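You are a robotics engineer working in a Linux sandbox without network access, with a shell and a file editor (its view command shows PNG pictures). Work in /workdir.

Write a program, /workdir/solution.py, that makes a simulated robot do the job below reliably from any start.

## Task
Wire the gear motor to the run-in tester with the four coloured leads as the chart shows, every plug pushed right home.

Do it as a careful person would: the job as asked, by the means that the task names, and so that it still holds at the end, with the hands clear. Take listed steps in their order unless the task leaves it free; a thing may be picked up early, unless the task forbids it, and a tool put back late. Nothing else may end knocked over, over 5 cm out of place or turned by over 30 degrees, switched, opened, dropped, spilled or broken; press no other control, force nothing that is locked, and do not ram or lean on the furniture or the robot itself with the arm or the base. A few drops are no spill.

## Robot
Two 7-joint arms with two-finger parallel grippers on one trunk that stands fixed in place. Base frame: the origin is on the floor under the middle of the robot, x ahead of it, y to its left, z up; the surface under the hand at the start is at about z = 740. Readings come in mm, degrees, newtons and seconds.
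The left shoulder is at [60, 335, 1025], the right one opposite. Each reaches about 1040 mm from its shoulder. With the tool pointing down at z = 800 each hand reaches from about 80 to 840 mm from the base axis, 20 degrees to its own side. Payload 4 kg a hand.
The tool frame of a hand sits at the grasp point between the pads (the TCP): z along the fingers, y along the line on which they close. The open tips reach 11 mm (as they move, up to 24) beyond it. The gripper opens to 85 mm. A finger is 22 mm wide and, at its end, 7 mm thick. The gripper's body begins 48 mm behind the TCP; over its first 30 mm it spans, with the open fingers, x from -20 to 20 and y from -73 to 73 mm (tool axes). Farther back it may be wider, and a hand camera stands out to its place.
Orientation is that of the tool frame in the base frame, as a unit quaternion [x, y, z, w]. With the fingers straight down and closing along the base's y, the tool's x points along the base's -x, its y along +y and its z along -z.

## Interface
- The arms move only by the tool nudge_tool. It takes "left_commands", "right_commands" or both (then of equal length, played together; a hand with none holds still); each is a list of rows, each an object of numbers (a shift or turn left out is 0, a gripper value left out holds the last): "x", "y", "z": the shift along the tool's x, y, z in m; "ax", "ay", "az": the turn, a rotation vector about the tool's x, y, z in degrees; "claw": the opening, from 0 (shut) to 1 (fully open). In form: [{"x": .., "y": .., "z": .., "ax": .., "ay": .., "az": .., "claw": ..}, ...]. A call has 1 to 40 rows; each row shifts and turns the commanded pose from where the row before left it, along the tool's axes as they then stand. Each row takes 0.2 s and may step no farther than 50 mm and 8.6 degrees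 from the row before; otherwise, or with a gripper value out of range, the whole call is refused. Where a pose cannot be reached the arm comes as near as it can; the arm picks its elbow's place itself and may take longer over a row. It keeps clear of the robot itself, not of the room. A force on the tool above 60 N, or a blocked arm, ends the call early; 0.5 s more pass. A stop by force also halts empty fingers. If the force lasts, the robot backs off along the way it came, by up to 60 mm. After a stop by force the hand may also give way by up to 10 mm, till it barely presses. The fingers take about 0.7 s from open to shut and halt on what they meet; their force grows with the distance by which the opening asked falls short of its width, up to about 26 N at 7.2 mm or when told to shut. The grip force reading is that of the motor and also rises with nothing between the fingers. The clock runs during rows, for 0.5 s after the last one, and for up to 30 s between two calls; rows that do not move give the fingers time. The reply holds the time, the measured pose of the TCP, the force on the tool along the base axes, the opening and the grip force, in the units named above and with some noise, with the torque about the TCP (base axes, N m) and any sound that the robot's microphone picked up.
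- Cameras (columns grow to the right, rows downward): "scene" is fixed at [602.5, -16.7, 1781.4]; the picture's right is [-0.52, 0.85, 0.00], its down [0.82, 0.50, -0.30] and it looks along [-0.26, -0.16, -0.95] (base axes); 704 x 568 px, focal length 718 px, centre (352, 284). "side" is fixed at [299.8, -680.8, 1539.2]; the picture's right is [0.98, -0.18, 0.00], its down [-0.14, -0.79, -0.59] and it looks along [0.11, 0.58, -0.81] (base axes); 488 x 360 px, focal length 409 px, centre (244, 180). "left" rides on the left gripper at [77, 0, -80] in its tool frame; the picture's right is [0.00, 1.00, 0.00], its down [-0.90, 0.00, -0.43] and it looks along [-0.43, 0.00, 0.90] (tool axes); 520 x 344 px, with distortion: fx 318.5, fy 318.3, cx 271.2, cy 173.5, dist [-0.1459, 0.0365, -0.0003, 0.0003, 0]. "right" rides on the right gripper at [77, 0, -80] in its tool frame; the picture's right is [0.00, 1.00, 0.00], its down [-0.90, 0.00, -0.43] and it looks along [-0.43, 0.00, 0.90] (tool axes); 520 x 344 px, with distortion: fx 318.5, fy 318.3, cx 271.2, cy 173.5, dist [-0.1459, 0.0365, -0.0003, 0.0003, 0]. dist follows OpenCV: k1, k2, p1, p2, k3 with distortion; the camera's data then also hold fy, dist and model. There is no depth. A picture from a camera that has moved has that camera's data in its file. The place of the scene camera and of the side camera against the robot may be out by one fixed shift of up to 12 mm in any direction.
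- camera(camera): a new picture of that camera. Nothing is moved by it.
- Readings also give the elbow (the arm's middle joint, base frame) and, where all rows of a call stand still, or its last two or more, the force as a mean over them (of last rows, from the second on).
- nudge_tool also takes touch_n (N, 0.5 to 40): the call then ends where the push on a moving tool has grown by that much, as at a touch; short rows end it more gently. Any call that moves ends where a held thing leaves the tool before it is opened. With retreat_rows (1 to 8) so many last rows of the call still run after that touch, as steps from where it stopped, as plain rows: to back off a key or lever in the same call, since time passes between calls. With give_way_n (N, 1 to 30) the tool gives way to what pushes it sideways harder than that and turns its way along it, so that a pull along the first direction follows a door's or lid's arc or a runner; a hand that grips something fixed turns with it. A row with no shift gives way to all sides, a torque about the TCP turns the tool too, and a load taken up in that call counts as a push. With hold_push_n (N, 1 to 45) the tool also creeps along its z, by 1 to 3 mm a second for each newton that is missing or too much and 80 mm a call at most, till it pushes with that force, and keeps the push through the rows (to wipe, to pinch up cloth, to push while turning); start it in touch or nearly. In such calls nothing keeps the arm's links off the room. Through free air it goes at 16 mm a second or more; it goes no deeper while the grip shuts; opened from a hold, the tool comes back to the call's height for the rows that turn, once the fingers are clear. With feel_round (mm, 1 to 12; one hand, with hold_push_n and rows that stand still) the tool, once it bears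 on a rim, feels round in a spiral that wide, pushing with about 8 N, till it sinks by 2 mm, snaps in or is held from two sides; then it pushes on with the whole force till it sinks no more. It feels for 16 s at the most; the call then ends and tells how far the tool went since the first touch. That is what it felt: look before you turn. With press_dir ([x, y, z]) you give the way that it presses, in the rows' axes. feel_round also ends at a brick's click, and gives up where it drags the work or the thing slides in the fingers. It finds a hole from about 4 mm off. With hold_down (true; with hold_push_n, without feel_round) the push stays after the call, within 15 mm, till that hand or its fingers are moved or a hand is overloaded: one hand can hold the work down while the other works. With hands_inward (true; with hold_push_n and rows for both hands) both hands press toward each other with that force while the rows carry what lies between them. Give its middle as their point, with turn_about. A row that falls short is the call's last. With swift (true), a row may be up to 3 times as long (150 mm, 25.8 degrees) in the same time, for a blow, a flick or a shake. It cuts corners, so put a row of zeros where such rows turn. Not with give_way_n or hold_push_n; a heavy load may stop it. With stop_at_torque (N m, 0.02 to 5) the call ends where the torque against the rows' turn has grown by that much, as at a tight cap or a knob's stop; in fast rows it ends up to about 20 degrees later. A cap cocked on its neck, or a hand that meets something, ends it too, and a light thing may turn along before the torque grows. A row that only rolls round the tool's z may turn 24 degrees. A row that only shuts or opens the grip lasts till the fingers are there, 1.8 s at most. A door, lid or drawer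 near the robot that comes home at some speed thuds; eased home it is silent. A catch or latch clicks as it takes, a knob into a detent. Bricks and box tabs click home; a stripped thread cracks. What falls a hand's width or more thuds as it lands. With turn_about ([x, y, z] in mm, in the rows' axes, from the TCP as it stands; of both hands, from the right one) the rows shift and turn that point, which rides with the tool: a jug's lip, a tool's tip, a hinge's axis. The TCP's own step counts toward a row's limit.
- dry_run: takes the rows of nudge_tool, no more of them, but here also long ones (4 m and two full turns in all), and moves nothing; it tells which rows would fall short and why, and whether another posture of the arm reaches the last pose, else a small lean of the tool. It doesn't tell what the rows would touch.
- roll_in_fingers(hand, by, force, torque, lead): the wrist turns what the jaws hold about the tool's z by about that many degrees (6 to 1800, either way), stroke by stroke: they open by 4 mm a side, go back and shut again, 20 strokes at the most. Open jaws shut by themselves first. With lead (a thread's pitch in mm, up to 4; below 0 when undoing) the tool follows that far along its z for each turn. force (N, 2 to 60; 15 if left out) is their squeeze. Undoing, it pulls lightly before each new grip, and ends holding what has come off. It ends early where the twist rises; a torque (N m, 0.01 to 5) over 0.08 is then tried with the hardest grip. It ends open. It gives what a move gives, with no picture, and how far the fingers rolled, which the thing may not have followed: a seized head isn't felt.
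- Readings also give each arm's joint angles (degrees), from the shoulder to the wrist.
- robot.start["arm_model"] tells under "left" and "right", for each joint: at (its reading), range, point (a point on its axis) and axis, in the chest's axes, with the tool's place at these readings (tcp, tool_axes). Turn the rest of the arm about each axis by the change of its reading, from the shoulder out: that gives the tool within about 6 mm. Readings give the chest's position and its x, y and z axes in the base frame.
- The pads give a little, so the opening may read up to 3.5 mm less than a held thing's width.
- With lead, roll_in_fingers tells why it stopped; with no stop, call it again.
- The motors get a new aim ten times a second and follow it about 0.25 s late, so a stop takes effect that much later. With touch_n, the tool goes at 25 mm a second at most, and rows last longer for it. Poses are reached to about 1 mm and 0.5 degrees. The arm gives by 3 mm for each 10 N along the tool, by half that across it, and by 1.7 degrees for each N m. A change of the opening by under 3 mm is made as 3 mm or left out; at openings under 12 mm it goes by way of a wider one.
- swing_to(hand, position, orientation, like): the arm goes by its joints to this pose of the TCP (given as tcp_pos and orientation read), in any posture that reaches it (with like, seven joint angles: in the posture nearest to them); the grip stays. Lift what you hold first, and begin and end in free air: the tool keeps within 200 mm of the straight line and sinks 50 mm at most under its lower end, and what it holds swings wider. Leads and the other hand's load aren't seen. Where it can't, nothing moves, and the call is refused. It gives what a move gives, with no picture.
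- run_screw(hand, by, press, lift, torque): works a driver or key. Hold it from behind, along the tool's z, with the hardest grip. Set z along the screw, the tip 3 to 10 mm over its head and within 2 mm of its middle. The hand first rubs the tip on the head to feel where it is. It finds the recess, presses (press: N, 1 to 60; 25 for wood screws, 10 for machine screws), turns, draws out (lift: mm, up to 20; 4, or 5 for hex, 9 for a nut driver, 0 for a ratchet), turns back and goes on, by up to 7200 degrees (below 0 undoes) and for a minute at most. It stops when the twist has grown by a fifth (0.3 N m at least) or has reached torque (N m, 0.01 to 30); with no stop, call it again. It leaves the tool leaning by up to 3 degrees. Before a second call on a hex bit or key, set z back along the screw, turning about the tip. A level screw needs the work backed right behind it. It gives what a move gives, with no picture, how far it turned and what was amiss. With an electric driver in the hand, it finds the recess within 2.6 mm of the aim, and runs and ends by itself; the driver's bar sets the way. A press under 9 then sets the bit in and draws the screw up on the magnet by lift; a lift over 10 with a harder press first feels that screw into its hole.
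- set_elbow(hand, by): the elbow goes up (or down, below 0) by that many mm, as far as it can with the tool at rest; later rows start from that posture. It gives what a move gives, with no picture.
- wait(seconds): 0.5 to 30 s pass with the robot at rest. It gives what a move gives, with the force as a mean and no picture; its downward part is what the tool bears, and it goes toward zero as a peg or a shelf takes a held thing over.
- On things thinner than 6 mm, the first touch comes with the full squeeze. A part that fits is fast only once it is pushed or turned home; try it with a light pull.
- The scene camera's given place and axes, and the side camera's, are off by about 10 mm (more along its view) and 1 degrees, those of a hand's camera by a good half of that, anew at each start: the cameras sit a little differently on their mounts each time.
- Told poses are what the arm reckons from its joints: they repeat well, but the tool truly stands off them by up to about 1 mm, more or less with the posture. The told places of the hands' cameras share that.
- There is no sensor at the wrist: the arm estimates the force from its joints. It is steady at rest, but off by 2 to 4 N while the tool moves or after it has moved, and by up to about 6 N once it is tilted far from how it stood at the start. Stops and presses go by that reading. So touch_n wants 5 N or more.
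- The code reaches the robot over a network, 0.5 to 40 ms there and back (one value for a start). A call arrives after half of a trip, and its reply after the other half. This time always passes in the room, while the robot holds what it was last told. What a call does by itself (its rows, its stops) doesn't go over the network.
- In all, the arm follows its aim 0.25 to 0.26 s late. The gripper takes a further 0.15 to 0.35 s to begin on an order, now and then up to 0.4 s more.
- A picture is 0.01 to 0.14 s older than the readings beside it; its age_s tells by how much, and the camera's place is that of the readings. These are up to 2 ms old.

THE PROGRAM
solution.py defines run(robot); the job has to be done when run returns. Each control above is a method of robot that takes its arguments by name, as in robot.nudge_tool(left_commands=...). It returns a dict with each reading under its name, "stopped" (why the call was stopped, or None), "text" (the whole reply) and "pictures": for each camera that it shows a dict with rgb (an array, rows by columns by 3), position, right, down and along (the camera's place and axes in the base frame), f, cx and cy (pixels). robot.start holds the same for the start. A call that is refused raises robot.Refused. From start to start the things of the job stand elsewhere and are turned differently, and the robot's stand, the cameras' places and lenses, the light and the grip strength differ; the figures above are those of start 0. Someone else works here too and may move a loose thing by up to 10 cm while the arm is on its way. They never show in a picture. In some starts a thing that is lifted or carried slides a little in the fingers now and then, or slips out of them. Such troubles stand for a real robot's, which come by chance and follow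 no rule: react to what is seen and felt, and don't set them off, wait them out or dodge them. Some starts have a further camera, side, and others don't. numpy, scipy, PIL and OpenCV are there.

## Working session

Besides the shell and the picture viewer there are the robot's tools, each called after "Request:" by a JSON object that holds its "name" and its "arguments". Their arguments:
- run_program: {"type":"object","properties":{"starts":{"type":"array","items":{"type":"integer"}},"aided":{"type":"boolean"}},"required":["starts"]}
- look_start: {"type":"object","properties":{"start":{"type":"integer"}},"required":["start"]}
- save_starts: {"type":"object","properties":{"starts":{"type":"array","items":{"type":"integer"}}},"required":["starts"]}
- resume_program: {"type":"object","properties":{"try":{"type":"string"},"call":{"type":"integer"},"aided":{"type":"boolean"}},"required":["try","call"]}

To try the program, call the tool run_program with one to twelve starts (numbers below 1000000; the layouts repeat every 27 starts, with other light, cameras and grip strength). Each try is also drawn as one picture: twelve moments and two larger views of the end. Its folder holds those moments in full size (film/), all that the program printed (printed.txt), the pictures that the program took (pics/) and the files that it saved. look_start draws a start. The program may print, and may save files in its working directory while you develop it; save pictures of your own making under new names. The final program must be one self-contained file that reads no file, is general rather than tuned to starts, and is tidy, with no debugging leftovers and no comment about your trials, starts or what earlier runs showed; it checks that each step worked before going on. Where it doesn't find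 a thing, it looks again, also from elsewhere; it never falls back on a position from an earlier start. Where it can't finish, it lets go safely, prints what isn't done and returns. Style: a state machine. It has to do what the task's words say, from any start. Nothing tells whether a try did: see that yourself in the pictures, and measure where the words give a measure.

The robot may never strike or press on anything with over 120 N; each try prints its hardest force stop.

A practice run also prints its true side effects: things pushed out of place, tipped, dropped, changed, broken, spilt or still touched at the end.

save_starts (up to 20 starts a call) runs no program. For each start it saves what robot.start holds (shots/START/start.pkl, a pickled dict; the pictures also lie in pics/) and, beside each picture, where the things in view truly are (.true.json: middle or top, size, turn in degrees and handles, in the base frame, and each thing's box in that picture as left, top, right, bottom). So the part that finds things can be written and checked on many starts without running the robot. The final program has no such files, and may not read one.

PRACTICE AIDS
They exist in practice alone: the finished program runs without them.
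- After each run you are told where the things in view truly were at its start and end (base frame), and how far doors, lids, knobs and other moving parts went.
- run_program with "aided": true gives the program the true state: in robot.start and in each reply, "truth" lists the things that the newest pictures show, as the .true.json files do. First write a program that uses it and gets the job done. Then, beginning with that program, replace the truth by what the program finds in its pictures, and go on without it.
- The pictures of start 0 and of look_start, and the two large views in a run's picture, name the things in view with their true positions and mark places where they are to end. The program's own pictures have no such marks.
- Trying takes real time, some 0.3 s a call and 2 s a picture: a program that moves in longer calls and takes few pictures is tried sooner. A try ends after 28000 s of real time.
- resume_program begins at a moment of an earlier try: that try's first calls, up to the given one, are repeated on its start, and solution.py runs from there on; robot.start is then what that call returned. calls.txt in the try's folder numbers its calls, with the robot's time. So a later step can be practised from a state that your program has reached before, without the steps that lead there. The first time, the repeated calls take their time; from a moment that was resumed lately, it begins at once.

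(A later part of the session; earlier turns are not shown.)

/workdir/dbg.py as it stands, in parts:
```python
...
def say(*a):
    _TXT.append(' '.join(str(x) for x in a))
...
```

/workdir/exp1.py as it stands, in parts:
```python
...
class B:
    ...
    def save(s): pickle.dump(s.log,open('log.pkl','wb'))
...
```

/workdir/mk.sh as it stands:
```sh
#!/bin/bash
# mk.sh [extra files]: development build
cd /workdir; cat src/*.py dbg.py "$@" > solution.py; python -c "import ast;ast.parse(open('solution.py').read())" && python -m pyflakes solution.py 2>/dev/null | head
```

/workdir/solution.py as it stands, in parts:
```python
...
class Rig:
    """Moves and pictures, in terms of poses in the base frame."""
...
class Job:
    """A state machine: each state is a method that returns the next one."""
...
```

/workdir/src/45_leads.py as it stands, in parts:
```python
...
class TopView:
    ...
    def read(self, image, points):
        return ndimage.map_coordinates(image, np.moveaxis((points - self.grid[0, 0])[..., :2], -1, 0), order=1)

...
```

Request:
{"name": "run_program", "arguments": {"starts": [702437,88271,391726,82953,985548,236176,512998,742190,255789,957284,208972,546385]}}

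```text
start 702437: the program ran to its end; ended at 605 s after 485 calls; force stops 0; side effects: none; picture: runs/043_start702437/film.png
truly, at the start (base frame, mm): brown test lead middle [259.0, -34.0, 743.0]; brown test plug middle [272.0, 239.0, 747.0], turned 72.0 degrees; brown test plug middle [246.0, -306.0, 747.0], turned 92.0 degrees; black test lead middle [327.0, -24.0, 744.0]; black test plug middle [347.0, 247.0, 747.0], turned 92.0 degrees; black test plug middle [336.0, -291.0, 747.0], turned -26.0 degrees; grey test lead middle [346.0, -125.0, 744.0]; grey test plug middle [302.0, 136.0, 747.0], turned -66.0 degrees; grey test plug middle [329.0, -391.0, 747.0], turned 150.0 degrees; green test lead middle [328.0, -150.0, 743.0]; green test plug middle [288.0, 113.0, 747.0], turned 52.0 degrees; green test plug middle [368.0, -412.0, 747.0], turned 64.0 degrees; wiring chart middle [688.0, -200.0, 873.0], turned -101.0 degrees; ear defenders middle [755.0, -575.0, 781.0], turned -110.0 degrees
truly, at the end (base frame, mm): brown test lead middle [509.0, -67.0, 896.0]; brown test plug middle [429.0, 82.0, 822.0], turned -1.0 degrees; brown test plug middle [441.0, -218.0, 880.0], turned 165.0 degrees; black test lead middle [497.0, -132.0, 906.0]; black test plug middle [429.0, 44.0, 822.0], turned 0.0 degrees; black test plug middle [441.0, -293.0, 880.0], turned 151.0 degrees; grey test lead middle [514.0, -127.0, 924.0]; grey test plug middle [429.0, 6.0, 822.0], turned -6.0 degrees; grey test plug middle [441.0, -256.0, 880.0], turned 160.0 degrees; green test lead middle [506.0, -179.0, 929.0]; green test plug middle [429.0, -32.0, 822.0], turned -5.0 degrees; green test plug middle [441.0, -332.0, 880.0], turned 145.0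 degrees; ear defenders middle [755.0, -575.0, 781.0], turned -110.0 degrees
Trouble: the black plug does not lie free
Trouble: the black plug does not lie free
Trouble: the black plug does not lie free
All four leads are wired as the chart shows.

start 88271: the program ran to its end; ended at 463 s after 375 calls; force stops 0; side effects: none; picture: runs/043_start88271/film.png
truly, at the start (base frame, mm): brown test lead middle [399.0, -148.0, 744.0]; brown test plug middle [376.0, 120.0, 747.0], turned 73.0 degrees; brown test plug middle [448.0, -416.0, 747.0], turned 61.0 degrees; black test lead middle [319.0, -50.0, 743.0]; black test plug middle [357.0, 221.0, 747.0], turned 68.0 degrees; black test plug middle [281.0, -320.0, 747.0], turned 87.0 degrees; grey test lead middle [408.0, -27.0, 744.0]; grey test plug middle [430.0, 243.0, 747.0], turned -180.0 degrees; grey test plug middle [403.0, -297.0, 747.0], turned -38.0 degrees; green test lead middle [393.0, -146.0, 743.0]; green test plug middle [448.0, 118.0, 747.0], turned 116.0 degrees; green test plug middle [335.0, -412.0, 747.0], turned 17.0 degrees; wiring chart middle [744.0, 53.0, 873.0], turned -90.0 degrees; marker pen middle [805.0, 345.0, 749.0], turned -65.0 degrees
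truly, at the end (base frame, mm): brown test lead middle [554.0, -8.0, 935.0]; brown test plug middle [479.0, 132.0, 822.0], turned 0.0 degrees; brown test plug middle [491.0, -168.0, 880.0], turned 179.0 degrees; black test lead middle [542.0, -70.0, 928.0]; black test plug middle [479.0, 94.0, 822.0], turned 1.0 degrees; black test plug middle [491.0, -244.0, 880.0], turned -180.0 degrees; grey test lead middle [555.0, -67.0, 944.0]; grey test plug middle [479.0, 56.0, 822.0], turned -1.0 degrees; grey test plug middle [491.0, -206.0, 880.0], turned -180.0 degrees; green test lead middle [558.0, -128.0, 929.0]; green test plug middle [479.0, 18.0, 822.0], turned -1.0 degrees; green test plug middle [492.0, -282.0, 880.0], turned 176.0 degrees
All four leads are wired as the chart shows.

start 391726: the program ran to its end; ended at 629 s after 468 calls; force stops 0; side effects: none; picture: runs/043_start391726/film.png
truly, at the start (base frame, mm): brown test lead middle [412.0, -214.0, 743.0]; brown test plug middle [360.0, 51.0, 747.0], turned -73.0 degrees; brown test plug middle [464.0, -480.0, 747.0], turned 158.0 degrees; black test lead middle [280.0, -22.0, 743.0]; black test plug middle [297.0, 251.0, 747.0], turned 72.0 degrees; black test plug middle [263.0, -294.0, 747.0], turned 91.0 degrees; grey test lead middle [390.0, -81.0, 744.0]; grey test plug middle [390.0, 190.0, 747.0], turned 42.0 degrees; grey test plug middle [380.0, -352.0, 747.0], turned 137.0 degrees; green test lead middle [339.0, -31.0, 743.0]; green test plug middle [351.0, 242.0, 747.0], turned 72.0 degrees; green test plug middle [328.0, -304.0, 747.0], turned 92.0 degrees; wiring chart middle [728.0, -83.0, 873.0], turned -79.0 degrees
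truly, at the end (base frame, mm): brown test lead middle [556.0, -60.0, 929.0]; brown test plug middle [479.0, 82.0, 822.0], turned 0.0 degrees; brown test plug middle [491.0, -218.0, 880.0], turned 180.0 degrees; black test lead middle [548.0, -118.0, 925.0]; black test plug middle [479.0, 44.0, 822.0], turned 0.0 degrees; black test plug middle [491.0, -294.0, 880.0], turned 170.0 degrees; grey test lead middle [448.0, -135.0, 840.0]; grey test plug middle [479.0, 6.0, 823.0], turned 0.0 degrees; grey test plug middle [491.0, -256.0, 880.0], turned 180.0 degrees; green test lead middle [550.0, -177.0, 940.0]; green test plug middle [479.0, -32.0, 822.0], turned 0.0 degrees; green test plug middle [491.0, -332.0, 880.0], turned 165.0 degrees
Trouble: the left hand has no proper hold of the grey plug
Trouble: the grey pin does not find its socket
All four leads are wired as the chart shows.

start 82953: the program ran to its end; ended at 416 s after 350 calls; force stops 0; side effects: none; picture: runs/043_start82953/film.png
truly, at the start (base frame, mm): brown test lead middle [322.0, -165.0, 743.0]; brown test plug middle [323.0, 108.0, 747.0], turned 75.0 degrees; brown test plug middle [320.0, -438.0, 747.0], turned 95.0 degrees; black test lead middle [226.0, -156.0, 743.0]; black test plug middle [237.0, 116.0, 747.0], turned 73.0 degrees; black test plug middle [215.0, -429.0, 747.0], turned 93.0 degrees; grey test lead middle [373.0, -143.0, 743.0]; grey test plug middle [389.0, 129.0, 747.0], turned 80.0 degrees; grey test plug middle [357.0, -416.0, 747.0], turned 78.0 degrees; green test lead middle [275.0, -182.0, 743.0]; green test plug middle [291.0, 90.0, 747.0], turned 72.0 degrees; green test plug middle [259.0, -455.0, 747.0], turned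 92.0 degrees; wiring chart middle [710.0, -90.0, 873.0], turned -107.0 degrees
truly, at the end (base frame, mm): brown test lead middle [499.0, -114.0, 940.0]; brown test plug middle [429.0, 32.0, 822.0], turned 0.0 degrees; brown test plug middle [441.0, -268.0, 880.0], turned 156.0 degrees; black test lead middle [493.0, -167.0, 933.0]; black test plug middle [429.0, -6.0, 822.0], turned 0.0 degrees; black test plug middle [441.0, -344.0, 880.0], turned -138.0 degrees; grey test lead middle [501.0, -144.0, 935.0]; grey test plug middle [429.0, -44.0, 822.0], turned 90.0 degrees; grey test plug middle [441.0, -306.0, 880.0], turned -140.0 degrees; green test lead middle [499.0, -219.0, 940.0]; green test plug middle [429.0, -82.0, 822.0], turned 1.0 degrees; green test plug middle [441.0, -382.0, 880.0], turned -150.0 degrees
All four leads are wired as the chart shows.

start 985548: the program ran to its end; ended at 478 s after 385 calls; force stops 0; side effects: none; picture: runs/043_start985548/film.png
truly, at the start (base frame, mm): brown test lead middle [472.0, -27.0, 743.0]; brown test plug middle [468.0, 246.0, 747.0], turned 76.0 degrees; brown test plug middle [477.0, -300.0, 747.0], turned 96.0 degrees; black test lead middle [364.0, -25.0, 743.0]; black test plug middle [366.0, 248.0, 747.0], turned 75.0 degrees; black test plug middle [362.0, -298.0, 747.0], turned 95.0 degrees; grey test lead middle [522.0, -52.0, 743.0]; grey test plug middle [534.0, 221.0, 747.0], turned 81.0 degrees; grey test plug middle [510.0, -325.0, 747.0], turned 79.0 degrees; green test lead middle [428.0, 23.0, 743.0]; green test plug middle [423.0, 296.0, 747.0], turned 77.0 degrees; green test plug middle [433.0, -250.0, 747.0], turned 96.0 degrees
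truly, at the end (base frame, mm): brown test lead middle [651.0, 39.0, 937.0]; brown test plug middle [579.0, 182.0, 822.0], turned 0.0 degrees; brown test plug middle [591.0, -118.0, 880.0], turned 180.0 degrees; black test lead middle [639.0, -17.0, 940.0]; black test plug middle [579.0, 144.0, 822.0], turned 0.0 degrees; black test plug middle [591.0, -194.0, 880.0], turned 180.0 degrees; grey test lead middle [647.0, -4.0, 950.0]; grey test plug middle [579.0, 106.0, 822.0], turned 90.0 degrees; grey test plug middle [591.0, -156.0, 880.0], turned -180.0 degrees; green test lead middle [641.0, -73.0, 952.0]; green test plug middle [579.0, 68.0, 822.0], turned 0.0 degrees; green test plug middle [591.0, -232.0, 880.0], turned 179.0 degrees
All four leads are wired as the chart shows.

start 236176: the program ran to its end; ended at 456 s after 379 calls; force stops 0; side effects: none; picture: runs/043_start236176/film.png
truly, at the start (base frame, mm): brown test lead middle [360.0, 30.0, 743.0]; brown test plug middle [352.0, 303.0, 747.0], turned 85.0 degrees; brown test plug middle [367.0, -243.0, 747.0], turned 96.0 degrees; black test lead middle [271.0, -140.0, 743.0]; black test plug middle [275.0, 133.0, 747.0], turned 82.0 degrees; black test plug middle [260.0, -413.0, 747.0], turned 91.0 degrees; grey test lead middle [294.0, 56.0, 743.0]; grey test plug middle [289.0, 329.0, 747.0], turned 85.0 degrees; grey test plug middle [300.0, -217.0, 747.0], turned 83.0 degrees; green test lead middle [348.0, -100.0, 743.0]; green test plug middle [342.0, 173.0, 747.0], turned 74.0 degrees; green test plug middle [355.0, -373.0, 747.0], turned 96.0 degrees; wiring chart middle [739.0, -140.0, 873.0], turned -96.0 degrees
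truly, at the end (base frame, mm): brown test lead middle [551.0, -11.0, 938.0]; brown test plug middle [479.0, 132.0, 822.0], turned 0.0 degrees; brown test plug middle [491.0, -168.0, 880.0], turned 180.0 degrees; black test lead middle [536.0, -66.0, 944.0]; black test plug middle [479.0, 94.0, 822.0], turned 0.0 degrees; black test plug middle [491.0, -244.0, 880.0], turned 180.0 degrees; grey test lead middle [547.0, -67.0, 956.0]; grey test plug middle [479.0, 56.0, 822.0], turned -1.0 degrees; grey test plug middle [491.0, -206.0, 880.0], turned -180.0 degrees; green test lead middle [538.0, -124.0, 956.0]; green test plug middle [479.0, 18.0, 822.0], turned 0.0 degrees; green test plug middle [491.0, -282.0, 880.0], turned 171.0 degrees
Trouble: the left hand has no proper hold of the black plug
All four leads are wired as the chart shows.

start 512998: the program ran to its end; ended at 406 s after 341 calls; force stops 0; side effects: none; picture: runs/043_start512998/film.png
truly, at the start (base frame, mm): brown test lead middle [402.0, -102.0, 743.0]; brown test plug middle [385.0, 170.0, 747.0], turned 78.0 degrees; brown test plug middle [420.0, -375.0, 747.0], turned 99.0 degrees; black test lead middle [280.0, -37.0, 743.0]; black test plug middle [275.0, 235.0, 747.0], turned 77.0 degrees; black test plug middle [286.0, -310.0, 747.0], turned 96.0 degrees; grey test lead middle [340.0, 93.0, 743.0]; grey test plug middle [280.0, 359.0, 747.0], turned 80.0 degrees; grey test plug middle [393.0, -174.0, 747.0], turned 94.0 degrees; green test lead middle [334.0, 7.0, 744.0]; green test plug middle [322.0, 276.0, 747.0], turned 160.0 degrees; green test plug middle [342.0, -265.0, 747.0], turned 92.0 degrees
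truly, at the end (base frame, mm): brown test lead middle [552.0, 38.0, 937.0]; brown test plug middle [479.0, 182.0, 822.0], turned 0.0 degrees; brown test plug middle [491.0, -118.0, 880.0], turned -179.0 degrees; black test lead middle [539.0, -18.0, 941.0]; black test plug middle [479.0, 144.0, 822.0], turned 0.0 degrees; black test plug middle [491.0, -194.0, 880.0], turned -180.0 degrees; grey test lead middle [549.0, -18.0, 953.0]; grey test plug middle [479.0, 106.0, 822.0], turned -1.0 degrees; grey test plug middle [491.0, -156.0, 880.0], turned 180.0 degrees; green test lead middle [541.0, -73.0, 951.0]; green test plug middle [479.0, 68.0, 822.0], turned 0.0 degrees; green test plug middle [491.0, -232.0, 880.0], turned 180.0 degrees
All four leads are wired as the chart shows.

start 742190: the program ran to its end; ended at 452 s after 371 calls; force stops 0; side effects: none; picture: runs/043_start742190/film.png
truly, at the start (base frame, mm): brown test lead middle [333.0, 15.0, 743.0]; brown test plug middle [358.0, 286.0, 747.0], turned 70.0 degrees; brown test plug middle [307.0, -257.0, 747.0], turned 89.0 degrees; black test lead middle [233.0, -76.0, 743.0]; black test plug middle [231.0, 197.0, 747.0], turned 76.0 degrees; black test plug middle [236.0, -349.0, 747.0], turned 96.0 degrees; grey test lead middle [350.0, -102.0, 743.0]; grey test plug middle [380.0, 169.0, 747.0], turned 77.0 degrees; grey test plug middle [320.0, -374.0, 747.0], turned 75.0 degrees; green test lead middle [287.0, -114.0, 743.0]; green test plug middle [286.0, 159.0, 747.0], turned 76.0 degrees; green test plug middle [287.0, -387.0, 747.0], turned 95.0 degrees; wiring chart middle [745.0, -62.0, 873.0], turned -89.0 degrees
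truly, at the end (base frame, mm): brown test lead middle [506.0, -13.0, 924.0]; brown test plug middle [429.0, 132.0, 822.0], turned 5.0 degrees; brown test plug middle [441.0, -168.0, 880.0], turned -180.0 degrees; black test lead middle [493.0, -72.0, 933.0]; black test plug middle [429.0, 94.0, 822.0], turned 0.0 degrees; black test plug middle [441.0, -244.0, 880.0], turned 160.0 degrees; grey test lead middle [504.0, -56.0, 940.0]; grey test plug middle [429.0, 56.0, 822.0], turned 90.0 degrees; grey test plug middle [441.0, -206.0, 880.0], turned 170.0 degrees; green test lead middle [499.0, -125.0, 943.0]; green test plug middle [429.0, 18.0, 822.0], turned 0.0 degrees; green test plug middle [441.0, -282.0, 880.0], turned 150.0 degrees; ear defenders middle [755.0, -525.0, 781.0], turned -110.0 degrees
All four leads are wired as the chart shows.

start 255789: the program ran to its end; ended at 420 s after 364 calls; force stops 0; side effects: none; picture: runs/043_start255789/film.png
truly, at the start (base frame, mm): brown test lead middle [269.0, 77.0, 744.0]; brown test plug middle [233.0, 347.0, 747.0], turned 85.0 degrees; brown test plug middle [309.0, -193.0, 747.0], turned -52.0 degrees; black test lead middle [233.0, -84.0, 743.0]; black test plug middle [242.0, 188.0, 747.0], turned 86.0 degrees; black test plug middle [224.0, -357.0, 747.0], turned 93.0 degrees; grey test lead middle [348.0, -47.0, 743.0]; grey test plug middle [353.0, 226.0, 747.0], turned 81.0 degrees; grey test plug middle [344.0, -319.0, 747.0], turned 81.0 degrees; green test lead middle [303.0, 39.0, 743.0]; green test plug middle [348.0, 307.0, 747.0], turned 38.0 degrees; green test plug middle [262.0, -227.0, 747.0], turned 115.0 degrees; wiring chart middle [628.0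, -2.0, 873.0], turned -89.0 degrees; ear defenders middle [755.0, -475.0, 781.0], turned -110.0 degrees
truly, at the end (base frame, mm): brown test lead middle [503.0, 40.0, 932.0]; brown test plug middle [429.0, 182.0, 822.0], turned 15.0 degrees; brown test plug middle [441.0, -118.0, 880.0], turned 180.0 degrees; black test lead middle [490.0, -18.0, 939.0]; black test plug middle [429.0, 144.0, 822.0], turned 5.0 degrees; black test plug middle [441.0, -194.0, 880.0], turned 170.0 degrees; grey test lead middle [504.0, -17.0, 947.0]; grey test plug middle [429.0, 106.0, 822.0], turned 0.0 degrees; grey test plug middle [441.0, -156.0, 880.0], turned 180.0 degrees; green test lead middle [493.0, -76.0, 951.0]; green test plug middle [429.0, 68.0, 822.0], turned 0.0 degrees; green test plug middle [441.0, -232.0, 880.0], turned 160.0 degrees; ear defenders middle [755.0, -475.0, 781.0], turned -110.0 degrees
All four leads are wired as the chart shows.

start 957284: the program ran to its end; ended at 396 s after 339 calls; force stops 0; side effects: none; picture: runs/043_start957284/film.png
truly, at the start (base frame, mm): brown test lead middle [368.0, -84.0, 743.0]; brown test plug middle [365.0, 189.0, 747.0], turned 76.0 degrees; brown test plug middle [371.0, -357.0, 747.0], turned 96.0 degrees; black test lead middle [278.0, -31.0, 743.0]; black test plug middle [272.0, 242.0, 747.0], turned 77.0 degrees; black test plug middle [283.0, -304.0, 747.0], turned 96.0 degrees; grey test lead middle [409.0, -60.0, 743.0]; grey test plug middle [414.0, 213.0, 747.0], turned 82.0 degrees; grey test plug middle [404.0, -333.0, 747.0], turned 80.0 degrees; green test lead middle [307.0, -127.0, 743.0]; green test plug middle [302.0, 146.0, 747.0], turned 77.0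 degrees; green test plug middle [312.0, -400.0, 747.0], turned 96.0 degrees; wiring chart middle [774.0, -13.0, 873.0], turned -90.0 degrees
truly, at the end (base frame, mm): brown test lead middle [550.0, -11.0, 939.0]; brown test plug middle [479.0, 132.0, 822.0], turned 0.0 degrees; brown test plug middle [491.0, -168.0, 880.0], turned 179.0 degrees; black test lead middle [536.0, -68.0, 944.0]; black test plug middle [479.0, 94.0, 822.0], turned 0.0 degrees; black test plug middle [491.0, -244.0, 880.0], turned -180.0 degrees; grey test lead middle [553.0, -66.0, 949.0]; grey test plug middle [479.0, 56.0, 822.0], turned 0.0 degrees; grey test plug middle [491.0, -206.0, 880.0], turned -180.0 degrees; green test lead middle [539.0, -124.0, 956.0]; green test plug middle [479.0, 18.0, 822.0], turned 0.0 degrees; green test plug middle [491.0, -282.0, 880.0], turned 170.0 degrees
All four leads are wired as the chart shows.

start 208972: the program ran to its end; ended at 428 s after 354 calls; force stops 0; side effects: none; picture: runs/043_start208972/film.png
truly, at the start (base frame, mm): brown test lead middle [442.0, 58.0, 743.0]; brown test plug middle [438.0, 329.0, 747.0], turned 84.0 degrees; brown test plug middle [444.0, -214.0, 747.0], turned 111.0 degrees; black test lead middle [388.0, 6.0, 743.0]; black test plug middle [383.0, 279.0, 747.0], turned 77.0 degrees; black test plug middle [393.0, -267.0, 747.0], turned 96.0 degrees; grey test lead middle [515.0, -31.0, 743.0]; grey test plug middle [519.0, 242.0, 747.0], turned 83.0 degrees; grey test plug middle [511.0, -304.0, 747.0], turned 80.0 degrees; green test lead middle [446.0, -51.0, 743.0]; green test plug middle [421.0, 219.0, 747.0], turned 77.0 degrees; green test plug middle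 [470.0, -321.0, 747.0], turned 107.0 degrees
truly, at the end (base frame, mm): brown test lead middle [650.0, 38.0, 940.0]; brown test plug middle [579.0, 182.0, 822.0], turned 0.0 degrees; brown test plug middle [591.0, -118.0, 880.0], turned -180.0 degrees; black test lead middle [637.0, -17.0, 943.0]; black test plug middle [579.0, 144.0, 822.0], turned 0.0 degrees; black test plug middle [591.0, -194.0, 880.0], turned -180.0 degrees; grey test lead middle [661.0, -19.0, 937.0]; grey test plug middle [579.0, 106.0, 822.0], turned 0.0 degrees; grey test plug middle [591.0, -156.0, 880.0], turned -180.0 degrees; green test lead middle [639.0, -73.0, 955.0]; green test plug middle [579.0, 68.0, 822.0], turned 0.0 degrees; green test plug middle [591.0, -232.0, 880.0], turned 180.0 degrees
All four leads are wired as the chart shows.

start 546385: the program ran to its end; ended at 436 s after 349 calls; force stops 0; side effects: none; picture: runs/043_start546385/film.png
truly, at the start (base frame, mm): brown test lead middle [360.0, -34.0, 743.0]; brown test plug middle [341.0, 238.0, 747.0], turned 79.0 degrees; brown test plug middle [372.0, -305.0, 747.0], turned 66.0 degrees; black test lead middle [280.0, -148.0, 743.0]; black test plug middle [291.0, 125.0, 747.0], turned 73.0 degrees; black test plug middle [269.0, -421.0, 747.0], turned 93.0 degrees; grey test lead middle [422.0, -115.0, 743.0]; grey test plug middle [449.0, 157.0, 747.0], turned 79.0 degrees; grey test plug middle [397.0, -387.0, 747.0], turned 79.0 degrees; green test lead middle [398.0, -28.0, 744.0]; green test plug middle [448.0, 237.0, 747.0], turned 16.0 degrees; green test plug middle [322.0, -285.0, 747.0], turned -109.0 degrees; wiring chart middle [713.0, -138.0, 873.0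], turned -94.0 degrees
truly, at the end (base frame, mm): brown test lead middle [549.0, -63.0, 939.0]; brown test plug middle [479.0, 82.0, 822.0], turned 0.0 degrees; brown test plug middle [491.0, -218.0, 880.0], turned 180.0 degrees; black test lead middle [544.0, -121.0, 932.0]; black test plug middle [479.0, 44.0, 822.0], turned 0.0 degrees; black test plug middle [491.0, -294.0, 880.0], turned 170.0 degrees; grey test lead middle [555.0, -102.0, 937.0]; grey test plug middle [479.0, 6.0, 822.0], turned 90.0 degrees; grey test plug middle [492.0, -256.0, 880.0], turned -180.0 degrees; green test lead middle [549.0, -177.0, 942.0]; green test plug middle [479.0, -32.0, 822.0], turned 0.0 degrees; green test plug middle [491.0, -332.0, 880.0], turned 166.0 degrees
All four leads are wired as the chart shows.
```

View /workdir/runs/043_start391726/film.png

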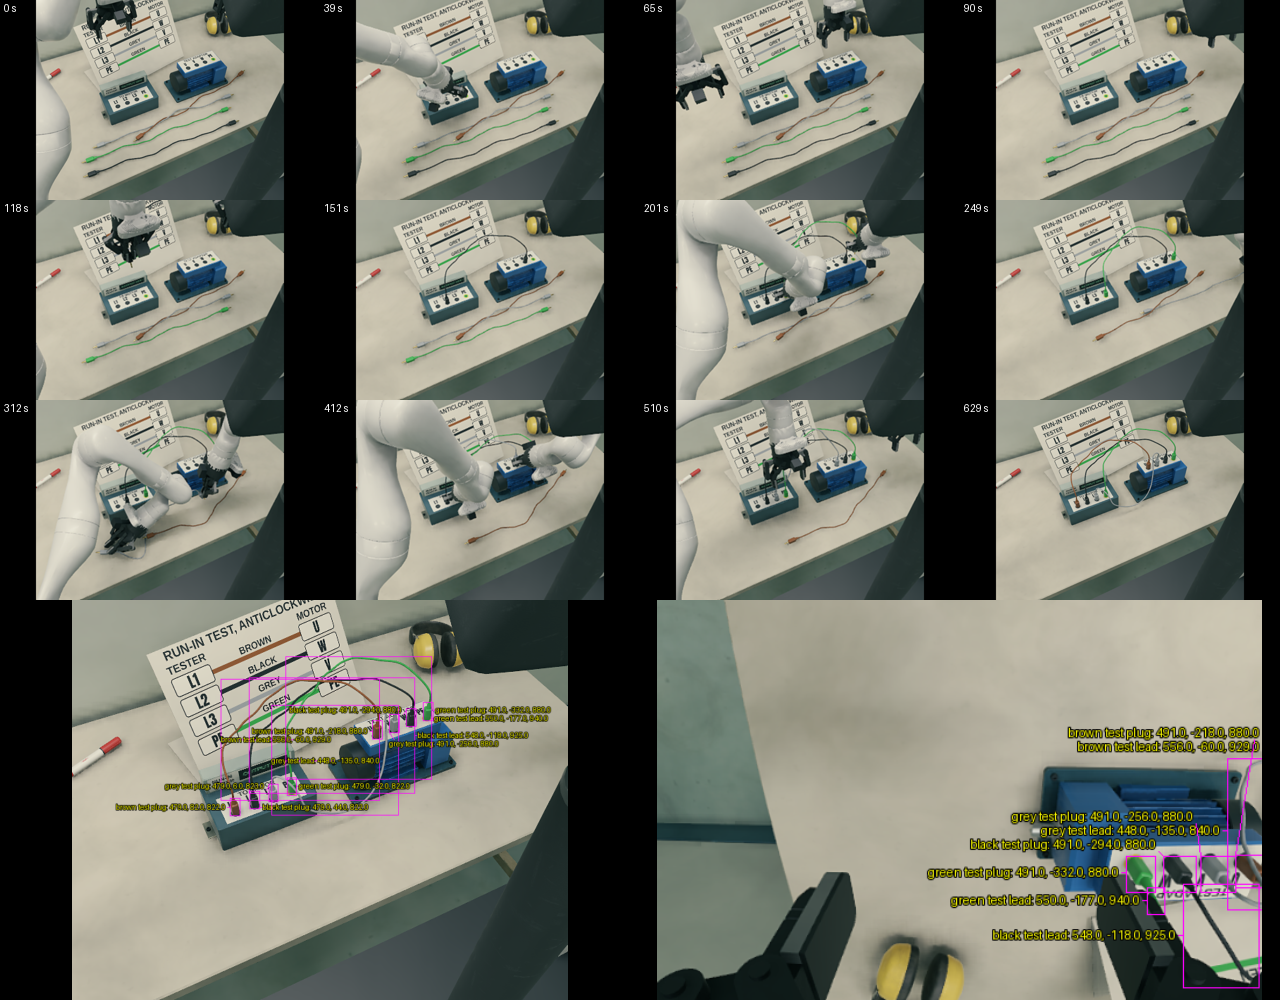

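```bash
cd /workdir; ls runs/043_start391726/ runs/043_start391726/pics | head -120 | tr '\n' ' '; echo; cat runs/043_start391726/printed.txt; head -5 runs/043_start391726/calls.txt | cut -c1-300
```

```text
runs/043_start391726/: calls.txt film film.png pics printed.txt solution.py  runs/043_start391726/pics: 000_left.json 000_left.png 000_right.json 000_right.png 000_scene.json 000_scene.png 000_side.json 000_side.png 009_left.json 009_left.png 010_right.json 010_right.png 016_left.json 016_left.png 019_left.json 019_left.png 023_left.json 023_left.png 026_left.json 026_left.png 029_left.json 029_left.png 033_left.json 033_left.png 036_left.json 036_left.png 042_right.json 042_right.png 045_right.json 045_right.png 048_right.json 048_right.png 052_right.json 052_right.png 055_right.json 055_right.png 059_right.json 059_right.png 062_right.json 062_right.png 068_left.json 068_left.png 078_left.json 078_left.png 079_right.json 079_right.png 083_left.json 083_left.png 084_right.json 084_right.png 093_right.json 093_right.png 100_right.json 100_right.png 108_left.json 108_left.png 115_left.json 115_left.png 126_left.json 126_left.png 129_right.json 129_right.png 140_left.json 140_left.png 141_right.json 141_right.png 150_left.json 150_left.png 151_right.json 151_right.png 154_left.json 154_left.png 155_right.json 155_right.png 164_right.json 164_right.png 171_right.json 171_right.png 179_left.json 179_left.png 185_left.json 185_left.png 195_left.json 195_left.png 199_right.json 199_right.png 209_left.json 209_left.png 210_right.json 210_right.png 218_left.json 218_left.png 219_right.json 219_right.png 222_left.json 222_left.png 223_right.json 223_right.png 232_right.json 232_right.png 238_right.json 238_right.png 265_left.json 265_left.png 270_left.json 270_left.png 277_left.json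 277_left.png 299_left.json 299_left.png 304_left.json 
Trouble: the left hand has no proper hold of the grey plug
Trouble: the grey pin does not find its socket
All four leads are wired as the chart shows.
1 0.1 s dry_run
2 3.6 s nudge_tool
3 14.9 s swing_to
4 26.4 s swing_to
5 26.4 s dry_run
```

```bash
cd /workdir && ls runs/043_start391726/pics/*.png | xargs -n1 basename | awk -F_ '$1>225' | tr '\n' ' '; cat > tmp/mont.py <<'E'
import sys,glob
from PIL import Image, ImageDraw
d=sys.argv[1]; cols=int(sys.argv[2]); sc=float(sys.argv[3]); ns=sys.argv[4].split(',')
ims=[]
for n in ns:
    p=glob.glob(f'runs/{d}/pics/{int(n):03d}_*.png')[0]
    im=Image.open(p).convert('RGB'); im=im.resize((int(im.width*sc),int(im.height*sc)),Image.LANCZOS)
    ImageDraw.Draw(im).text((4,4),p.split('/')[-1],fill=(255,0,0)); ims.append(im)
w,h=ims[0].size; rows=(len(ims)+cols-1)//cols
M=Image.new('RGB',(w*cols,h*rows))
for i,im in enumerate(ims): M.paste(im,(i%cols*w,i//cols*h))
M.save('tmp/a.png')
E
sed -n 262,400p runs/043_start391726/calls.txt | grep -v dry_run | awk '{printf "%s:%s:%s ",$1,$2,substr($4,1,3)}'
```

```text
232_right.png 238_right.png 265_left.png 270_left.png 277_left.png 299_left.png 304_left.png 310_left.png 320_left.png 327_left.png 330_right.png 337_right.png 345_right.png 373_right.png 379_right.png 388_left.png 392_right.png 402_left.png 403_right.png 410_left.png 411_right.png 414_left.png 415_right.png 424_left.png 430_left.png 449_right.png 454_right.png 460_right.png 470_left.png 473_right.png 482_left.png 483_right.png 494_left.png 495_right.png 263:315.6:nud 265:317.1:nud 266:317.1:cam 268:318.8:nud 270:320.3:nud 271:320.3:cam 273:322.0:nud 274:323.9:nud 275:325.0:nud 276:326.3:nud 277:326.3:cam 279:329.9:nud 281:332.1:nud 283:334.8:nud 285:336.6:nud 286:336.6:cam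 287:338.0:nud 288:341.3:nud 289:358.4:nud 290:359.5:nud 291:360.8:nud 292:360.8:cam 293:362.4:nud 294:365.9:nud 295:365.9:cam 296:367.2:nud 297:370.2:nud 298:387.1:nud 299:388.0:nud 300:389.3:nud 301:389.3:cam 303:391.5:nud 304:394.4:nud 305:411.6:nud 306:412.4:nud 307:413.8:nud 308:413.8:cam 309:415.1:nud 310:418.1:nud 311:435.2:nud 312:436.1:nud 313:437.4:nud 314:438.9:wai 315:440.6:nud 316:442.3:nud 318:444.2:nud 320:446.8:nud 322:449.9:nud 324:452.1:nud 325:454.1:nud 326:455.2:nud 327:456.3:nud 329:457.4:nud 331:459.1:nud 333:460.6:nud 334:460.6:cam 336:462.2:nud 337:464.1:nud 338:465.2:nud 339:466.6:nud 340:466.6:cam 342:470.2:nud 344:472.4:nud 346:475.1:nud 348:476.9:nud 349:476.9:cam 351:478.4:nud 352:481.9:nud 353:481.9:cam 354:483.3:nud 355:487.0:nud 356:490.1:nud 357:491.2:nud 358:493.9:nud 359:495.0:nud 360:496.9:nud 361:498.2:nud 362:498.2:cam 363:498.3:cam 365:501.1:nud 367:504.2:nud 369:506.5:nud 370:506.5:cam 371:506.5:cam 373:508.6:nud 374:508.6:cam 375:508.6:cam 376:510.1:nud 378:511.0:nud 380:514.1:nud 382:515.6:nud 383:515.6:cam 385:517.3:nud 386:519.2:nud 387:520.3:nud 388:521.6:nud 389:521.6:cam 391:523.5:nud 393:526.2:nud 395:529.4:nud 396:535.1:nud 397:537.6:nud 398:539.9:nud 400:542.8:nud 
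```

```bash
cd /workdir && python3 tmp/mont.py 043_start391726 3 0.85 265,270,277,299,304,310,320,327,330,337,345,373,379,388,392
```

```text
(no output)
```

View /workdir/tmp/a.png

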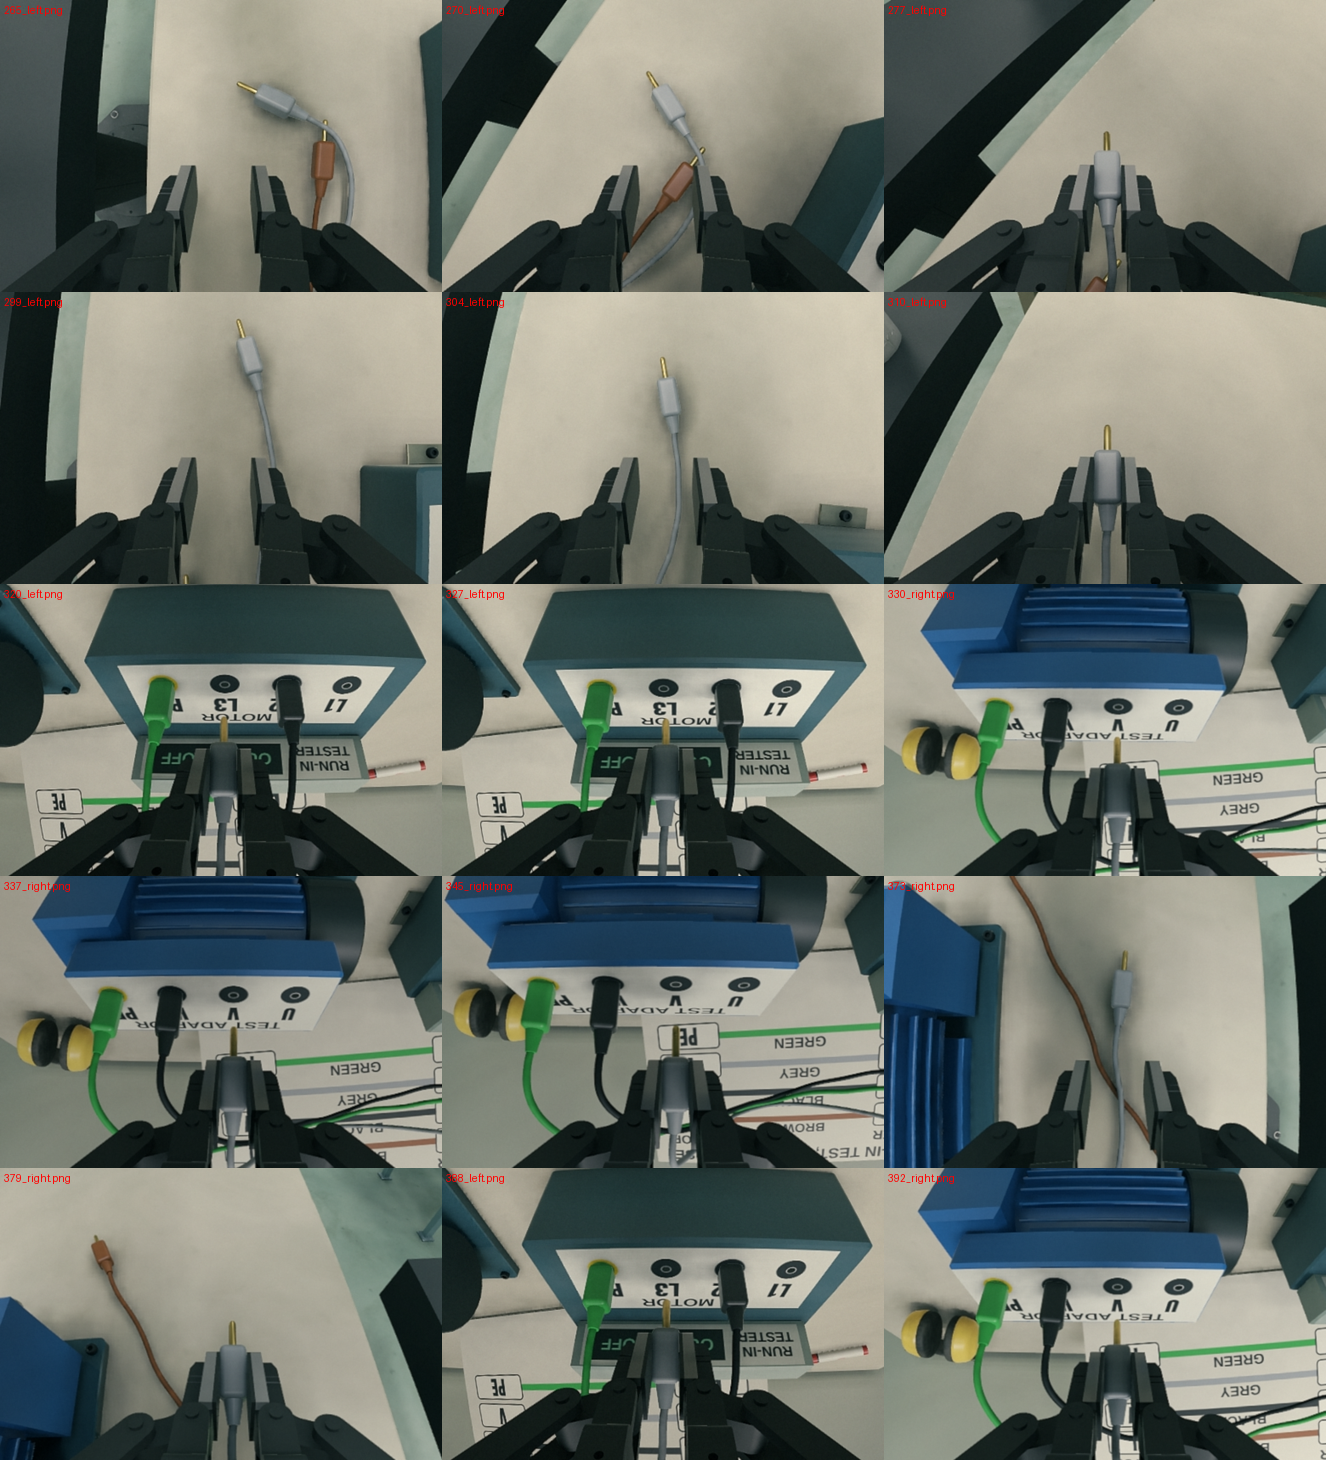

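```bash
cd /workdir && python3 tmp/mont.py 043_start391726 2 1.5 402,403,494,495
```

```text
(no output)
```

View /workdir/tmp/a.png

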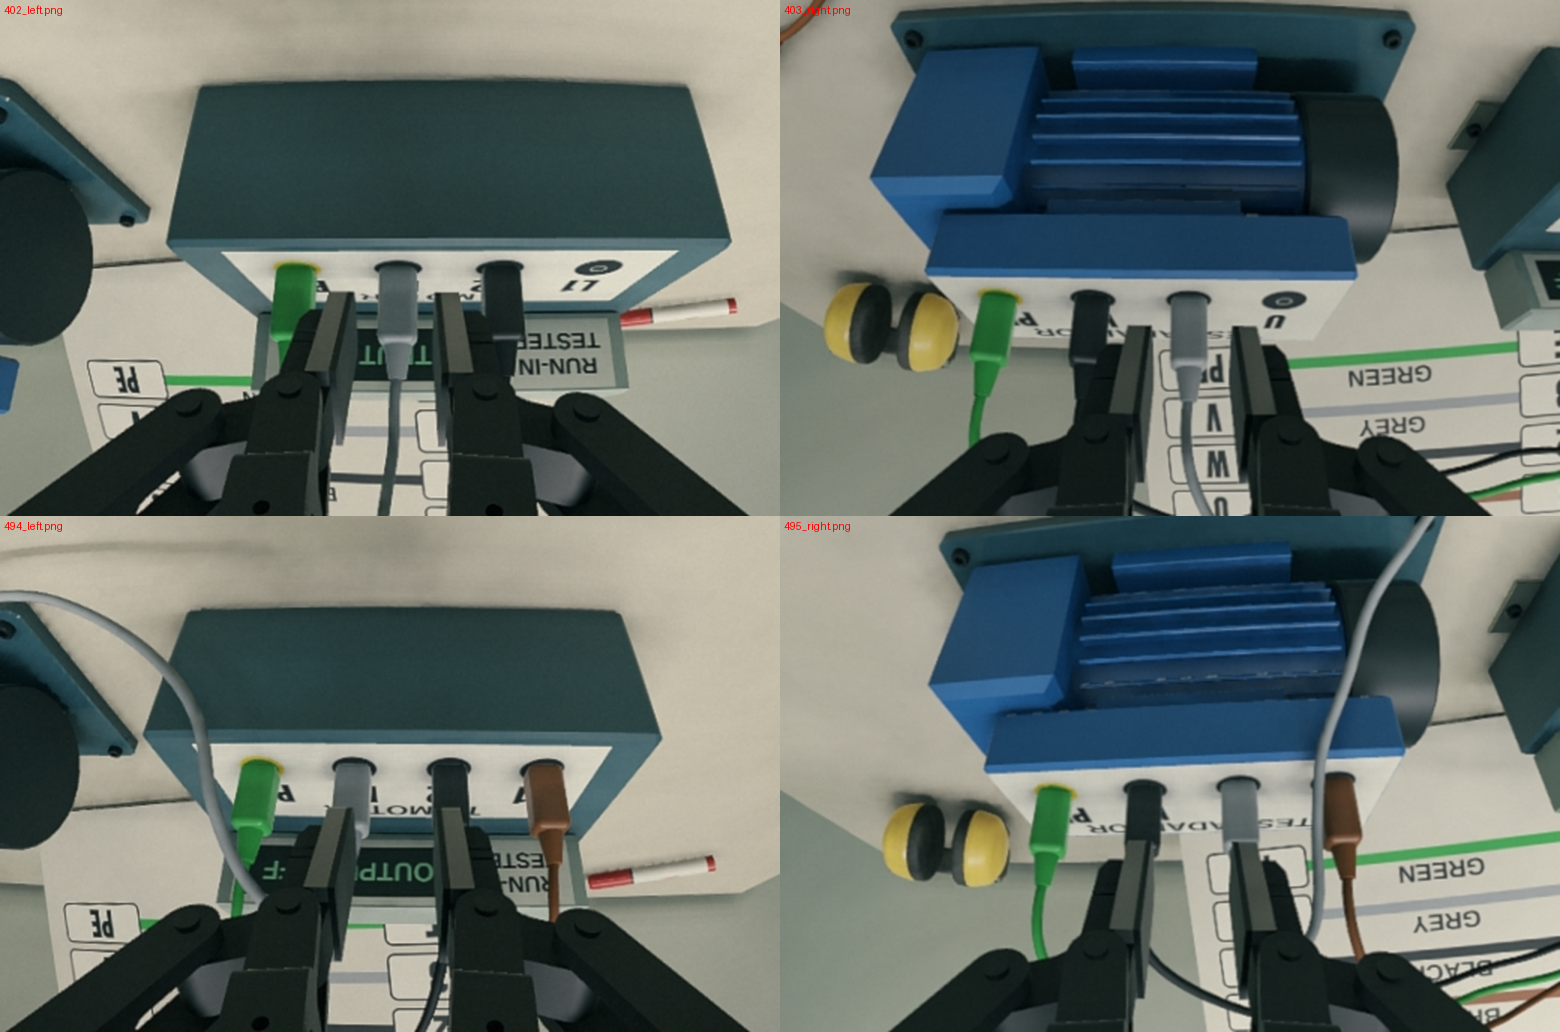

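```bash
cd /workdir && ls shots | head -3; python3 - <<'E'
import json,glob
p=sorted(glob.glob('shots/*/pics/*true.json'))[0]
print(open(p).read()[:900])
E
sed -n 349,368p runs/043_start391726/calls.txt; cat tmp/watch.py; cat rs.py
```

```text
0
1
10
{"time_s": 0.0, "things": [{"name": "brown test lead", "centre": [365.0, -110.0, 743.0], "corners": [[375.0, 134.0, 747.0], [376.0, -355.0, 747.0], [376.0, -355.0, 747.0], [375.0, 134.0, 747.0]], "top_z": 747.0, "box": [-6, 8, 282, 56]}, {"name": "brown test plug", "centre": [377.0, 160.0, 747.0], "size": [14.0, 14.0, 56.0], "yaw": -37.0, "tilt": 90, "foot_top_z": [740.0, 754.0], "box": [281, 33, 329, 48]}, {"name": "brown test plug", "centre": [375.0, -381.0, 747.0], "size": [14.0, 14.0, 56.0], "yaw": 110.0, "tilt": 90, "foot_top_z": [740.0, 754.0]}, {"name": "black test lead", "centre": [283.0, -146.0, 743.0], "corners": [[277.0, 101.0, 747.0], [290.0, -393.0, 747.0], [290.0, -393.0, 747.0], [277.0, 101.0, 747.0]], "top_z": 747.0}, {"name": "black test plug", "centre": [276.0, 127.0, 747.0], "size": [14.0, 14.0, 56.0], "yaw": 87.0, "tilt": 90, "foot_top_z": [740.0, 754.0]}, {"name": "b
349 476.9 s camera
350 476.9 s dry_run
351 478.4 s nudge_tool
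352 481.9 s nudge_tool
353 481.9 s camera
354 483.3 s nudge_tool
355 487.0 s nudge_tool
356 490.1 s nudge_tool
357 491.2 s nudge_tool
358 493.9 s nudge_tool
359 495.0 s nudge_tool
360 496.9 s nudge_tool
361 498.2 s nudge_tool
362 498.2 s camera
363 498.3 s camera
364 498.3 s dry_run
365 501.1 s nudge_tool
366 501.1 s dry_run
367 504.2 s nudge_tool
368 504.2 s dry_run

_mv0 = Rig.move
_N = [0]
def _mvw(self, goals, *a, **k):
    ok = _mv0(self, goals, *a, **k)
    if _CUR['state'] in ('carry',) or (_CUR['state'] == 'push_home' and len(goals) == 2):
        ims = [self.robot.camera(camera=c)['pictures'][c]['rgb'] for c in ('scene', 'side') if c in self.robot.start['pictures'] or c == 'scene' or True]
        for c, im in zip(('scene', 'side'), ims): cv2.imwrite('w%d_%s.png' % (_N[0], c), np.asarray(im)[..., ::-1])
        _N[0] += 1
    return ok
Rig.move = _mvw
# rs.py try snap_index [state] [extra files]: build solution.py to resume at a snapshot
import sys,pickle,base64,subprocess
d,k=sys.argv[1],int(sys.argv[2]); rest=sys.argv[3:]
s=dict(pickle.load(open(d+'/log.pkl','rb'))[1][k])
if rest and not rest[0].endswith('.py'): s['state']=rest.pop(0)
open('/workdir/tmp/resume.py','w').write('\nRESUME = %r\n'%base64.b64encode(pickle.dumps(s)).decode())
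subprocess.run(['/workdir/mk.sh','/workdir/tmp/resume.py']+rest)
calls=[l.split() for l in open(d+'/calls.txt') if l[0].isdigit()]
print(s['state'],'call',[c for c in calls if c[3] not in ('camera','dry_run') and float(c[1])<=s['time']+0.06][-1])
```

```bash
cd /workdir && cat > tmp/tru.py <<'E'

_mv1 = Rig.move
def _tr(reply):
    t = reply.get('truth')
    if not t: return
    things = t['things'] if isinstance(t, dict) else t
    say('    TRUE', [(x['name'].split()[0], x['centre'], x.get('yaw'), x.get('tilt'), x.get('foot_top_z')) for x in things if 'plug' in x['name'] and x['name'].startswith(_CUR.get('colour') or '')])
def _mvt(self, goals, *a, **k):
    ok = _mv1(self, goals, *a, **k)
    if _CUR['state'] in ('find_holes', 'push_home', 'take_again'): _tr(self.reply)
    return ok
Rig.move = _mvt
_carry = Job.carry
def carry(self):
    _CUR['colour'] = self.colour
    return _carry(self)
Job.carry = carry
E
./mk.sh tmp/tru.py; tail -3 solution.py
```

```text
    _CUR['colour'] = self.colour
    return _carry(self)
Job.carry = carry
```

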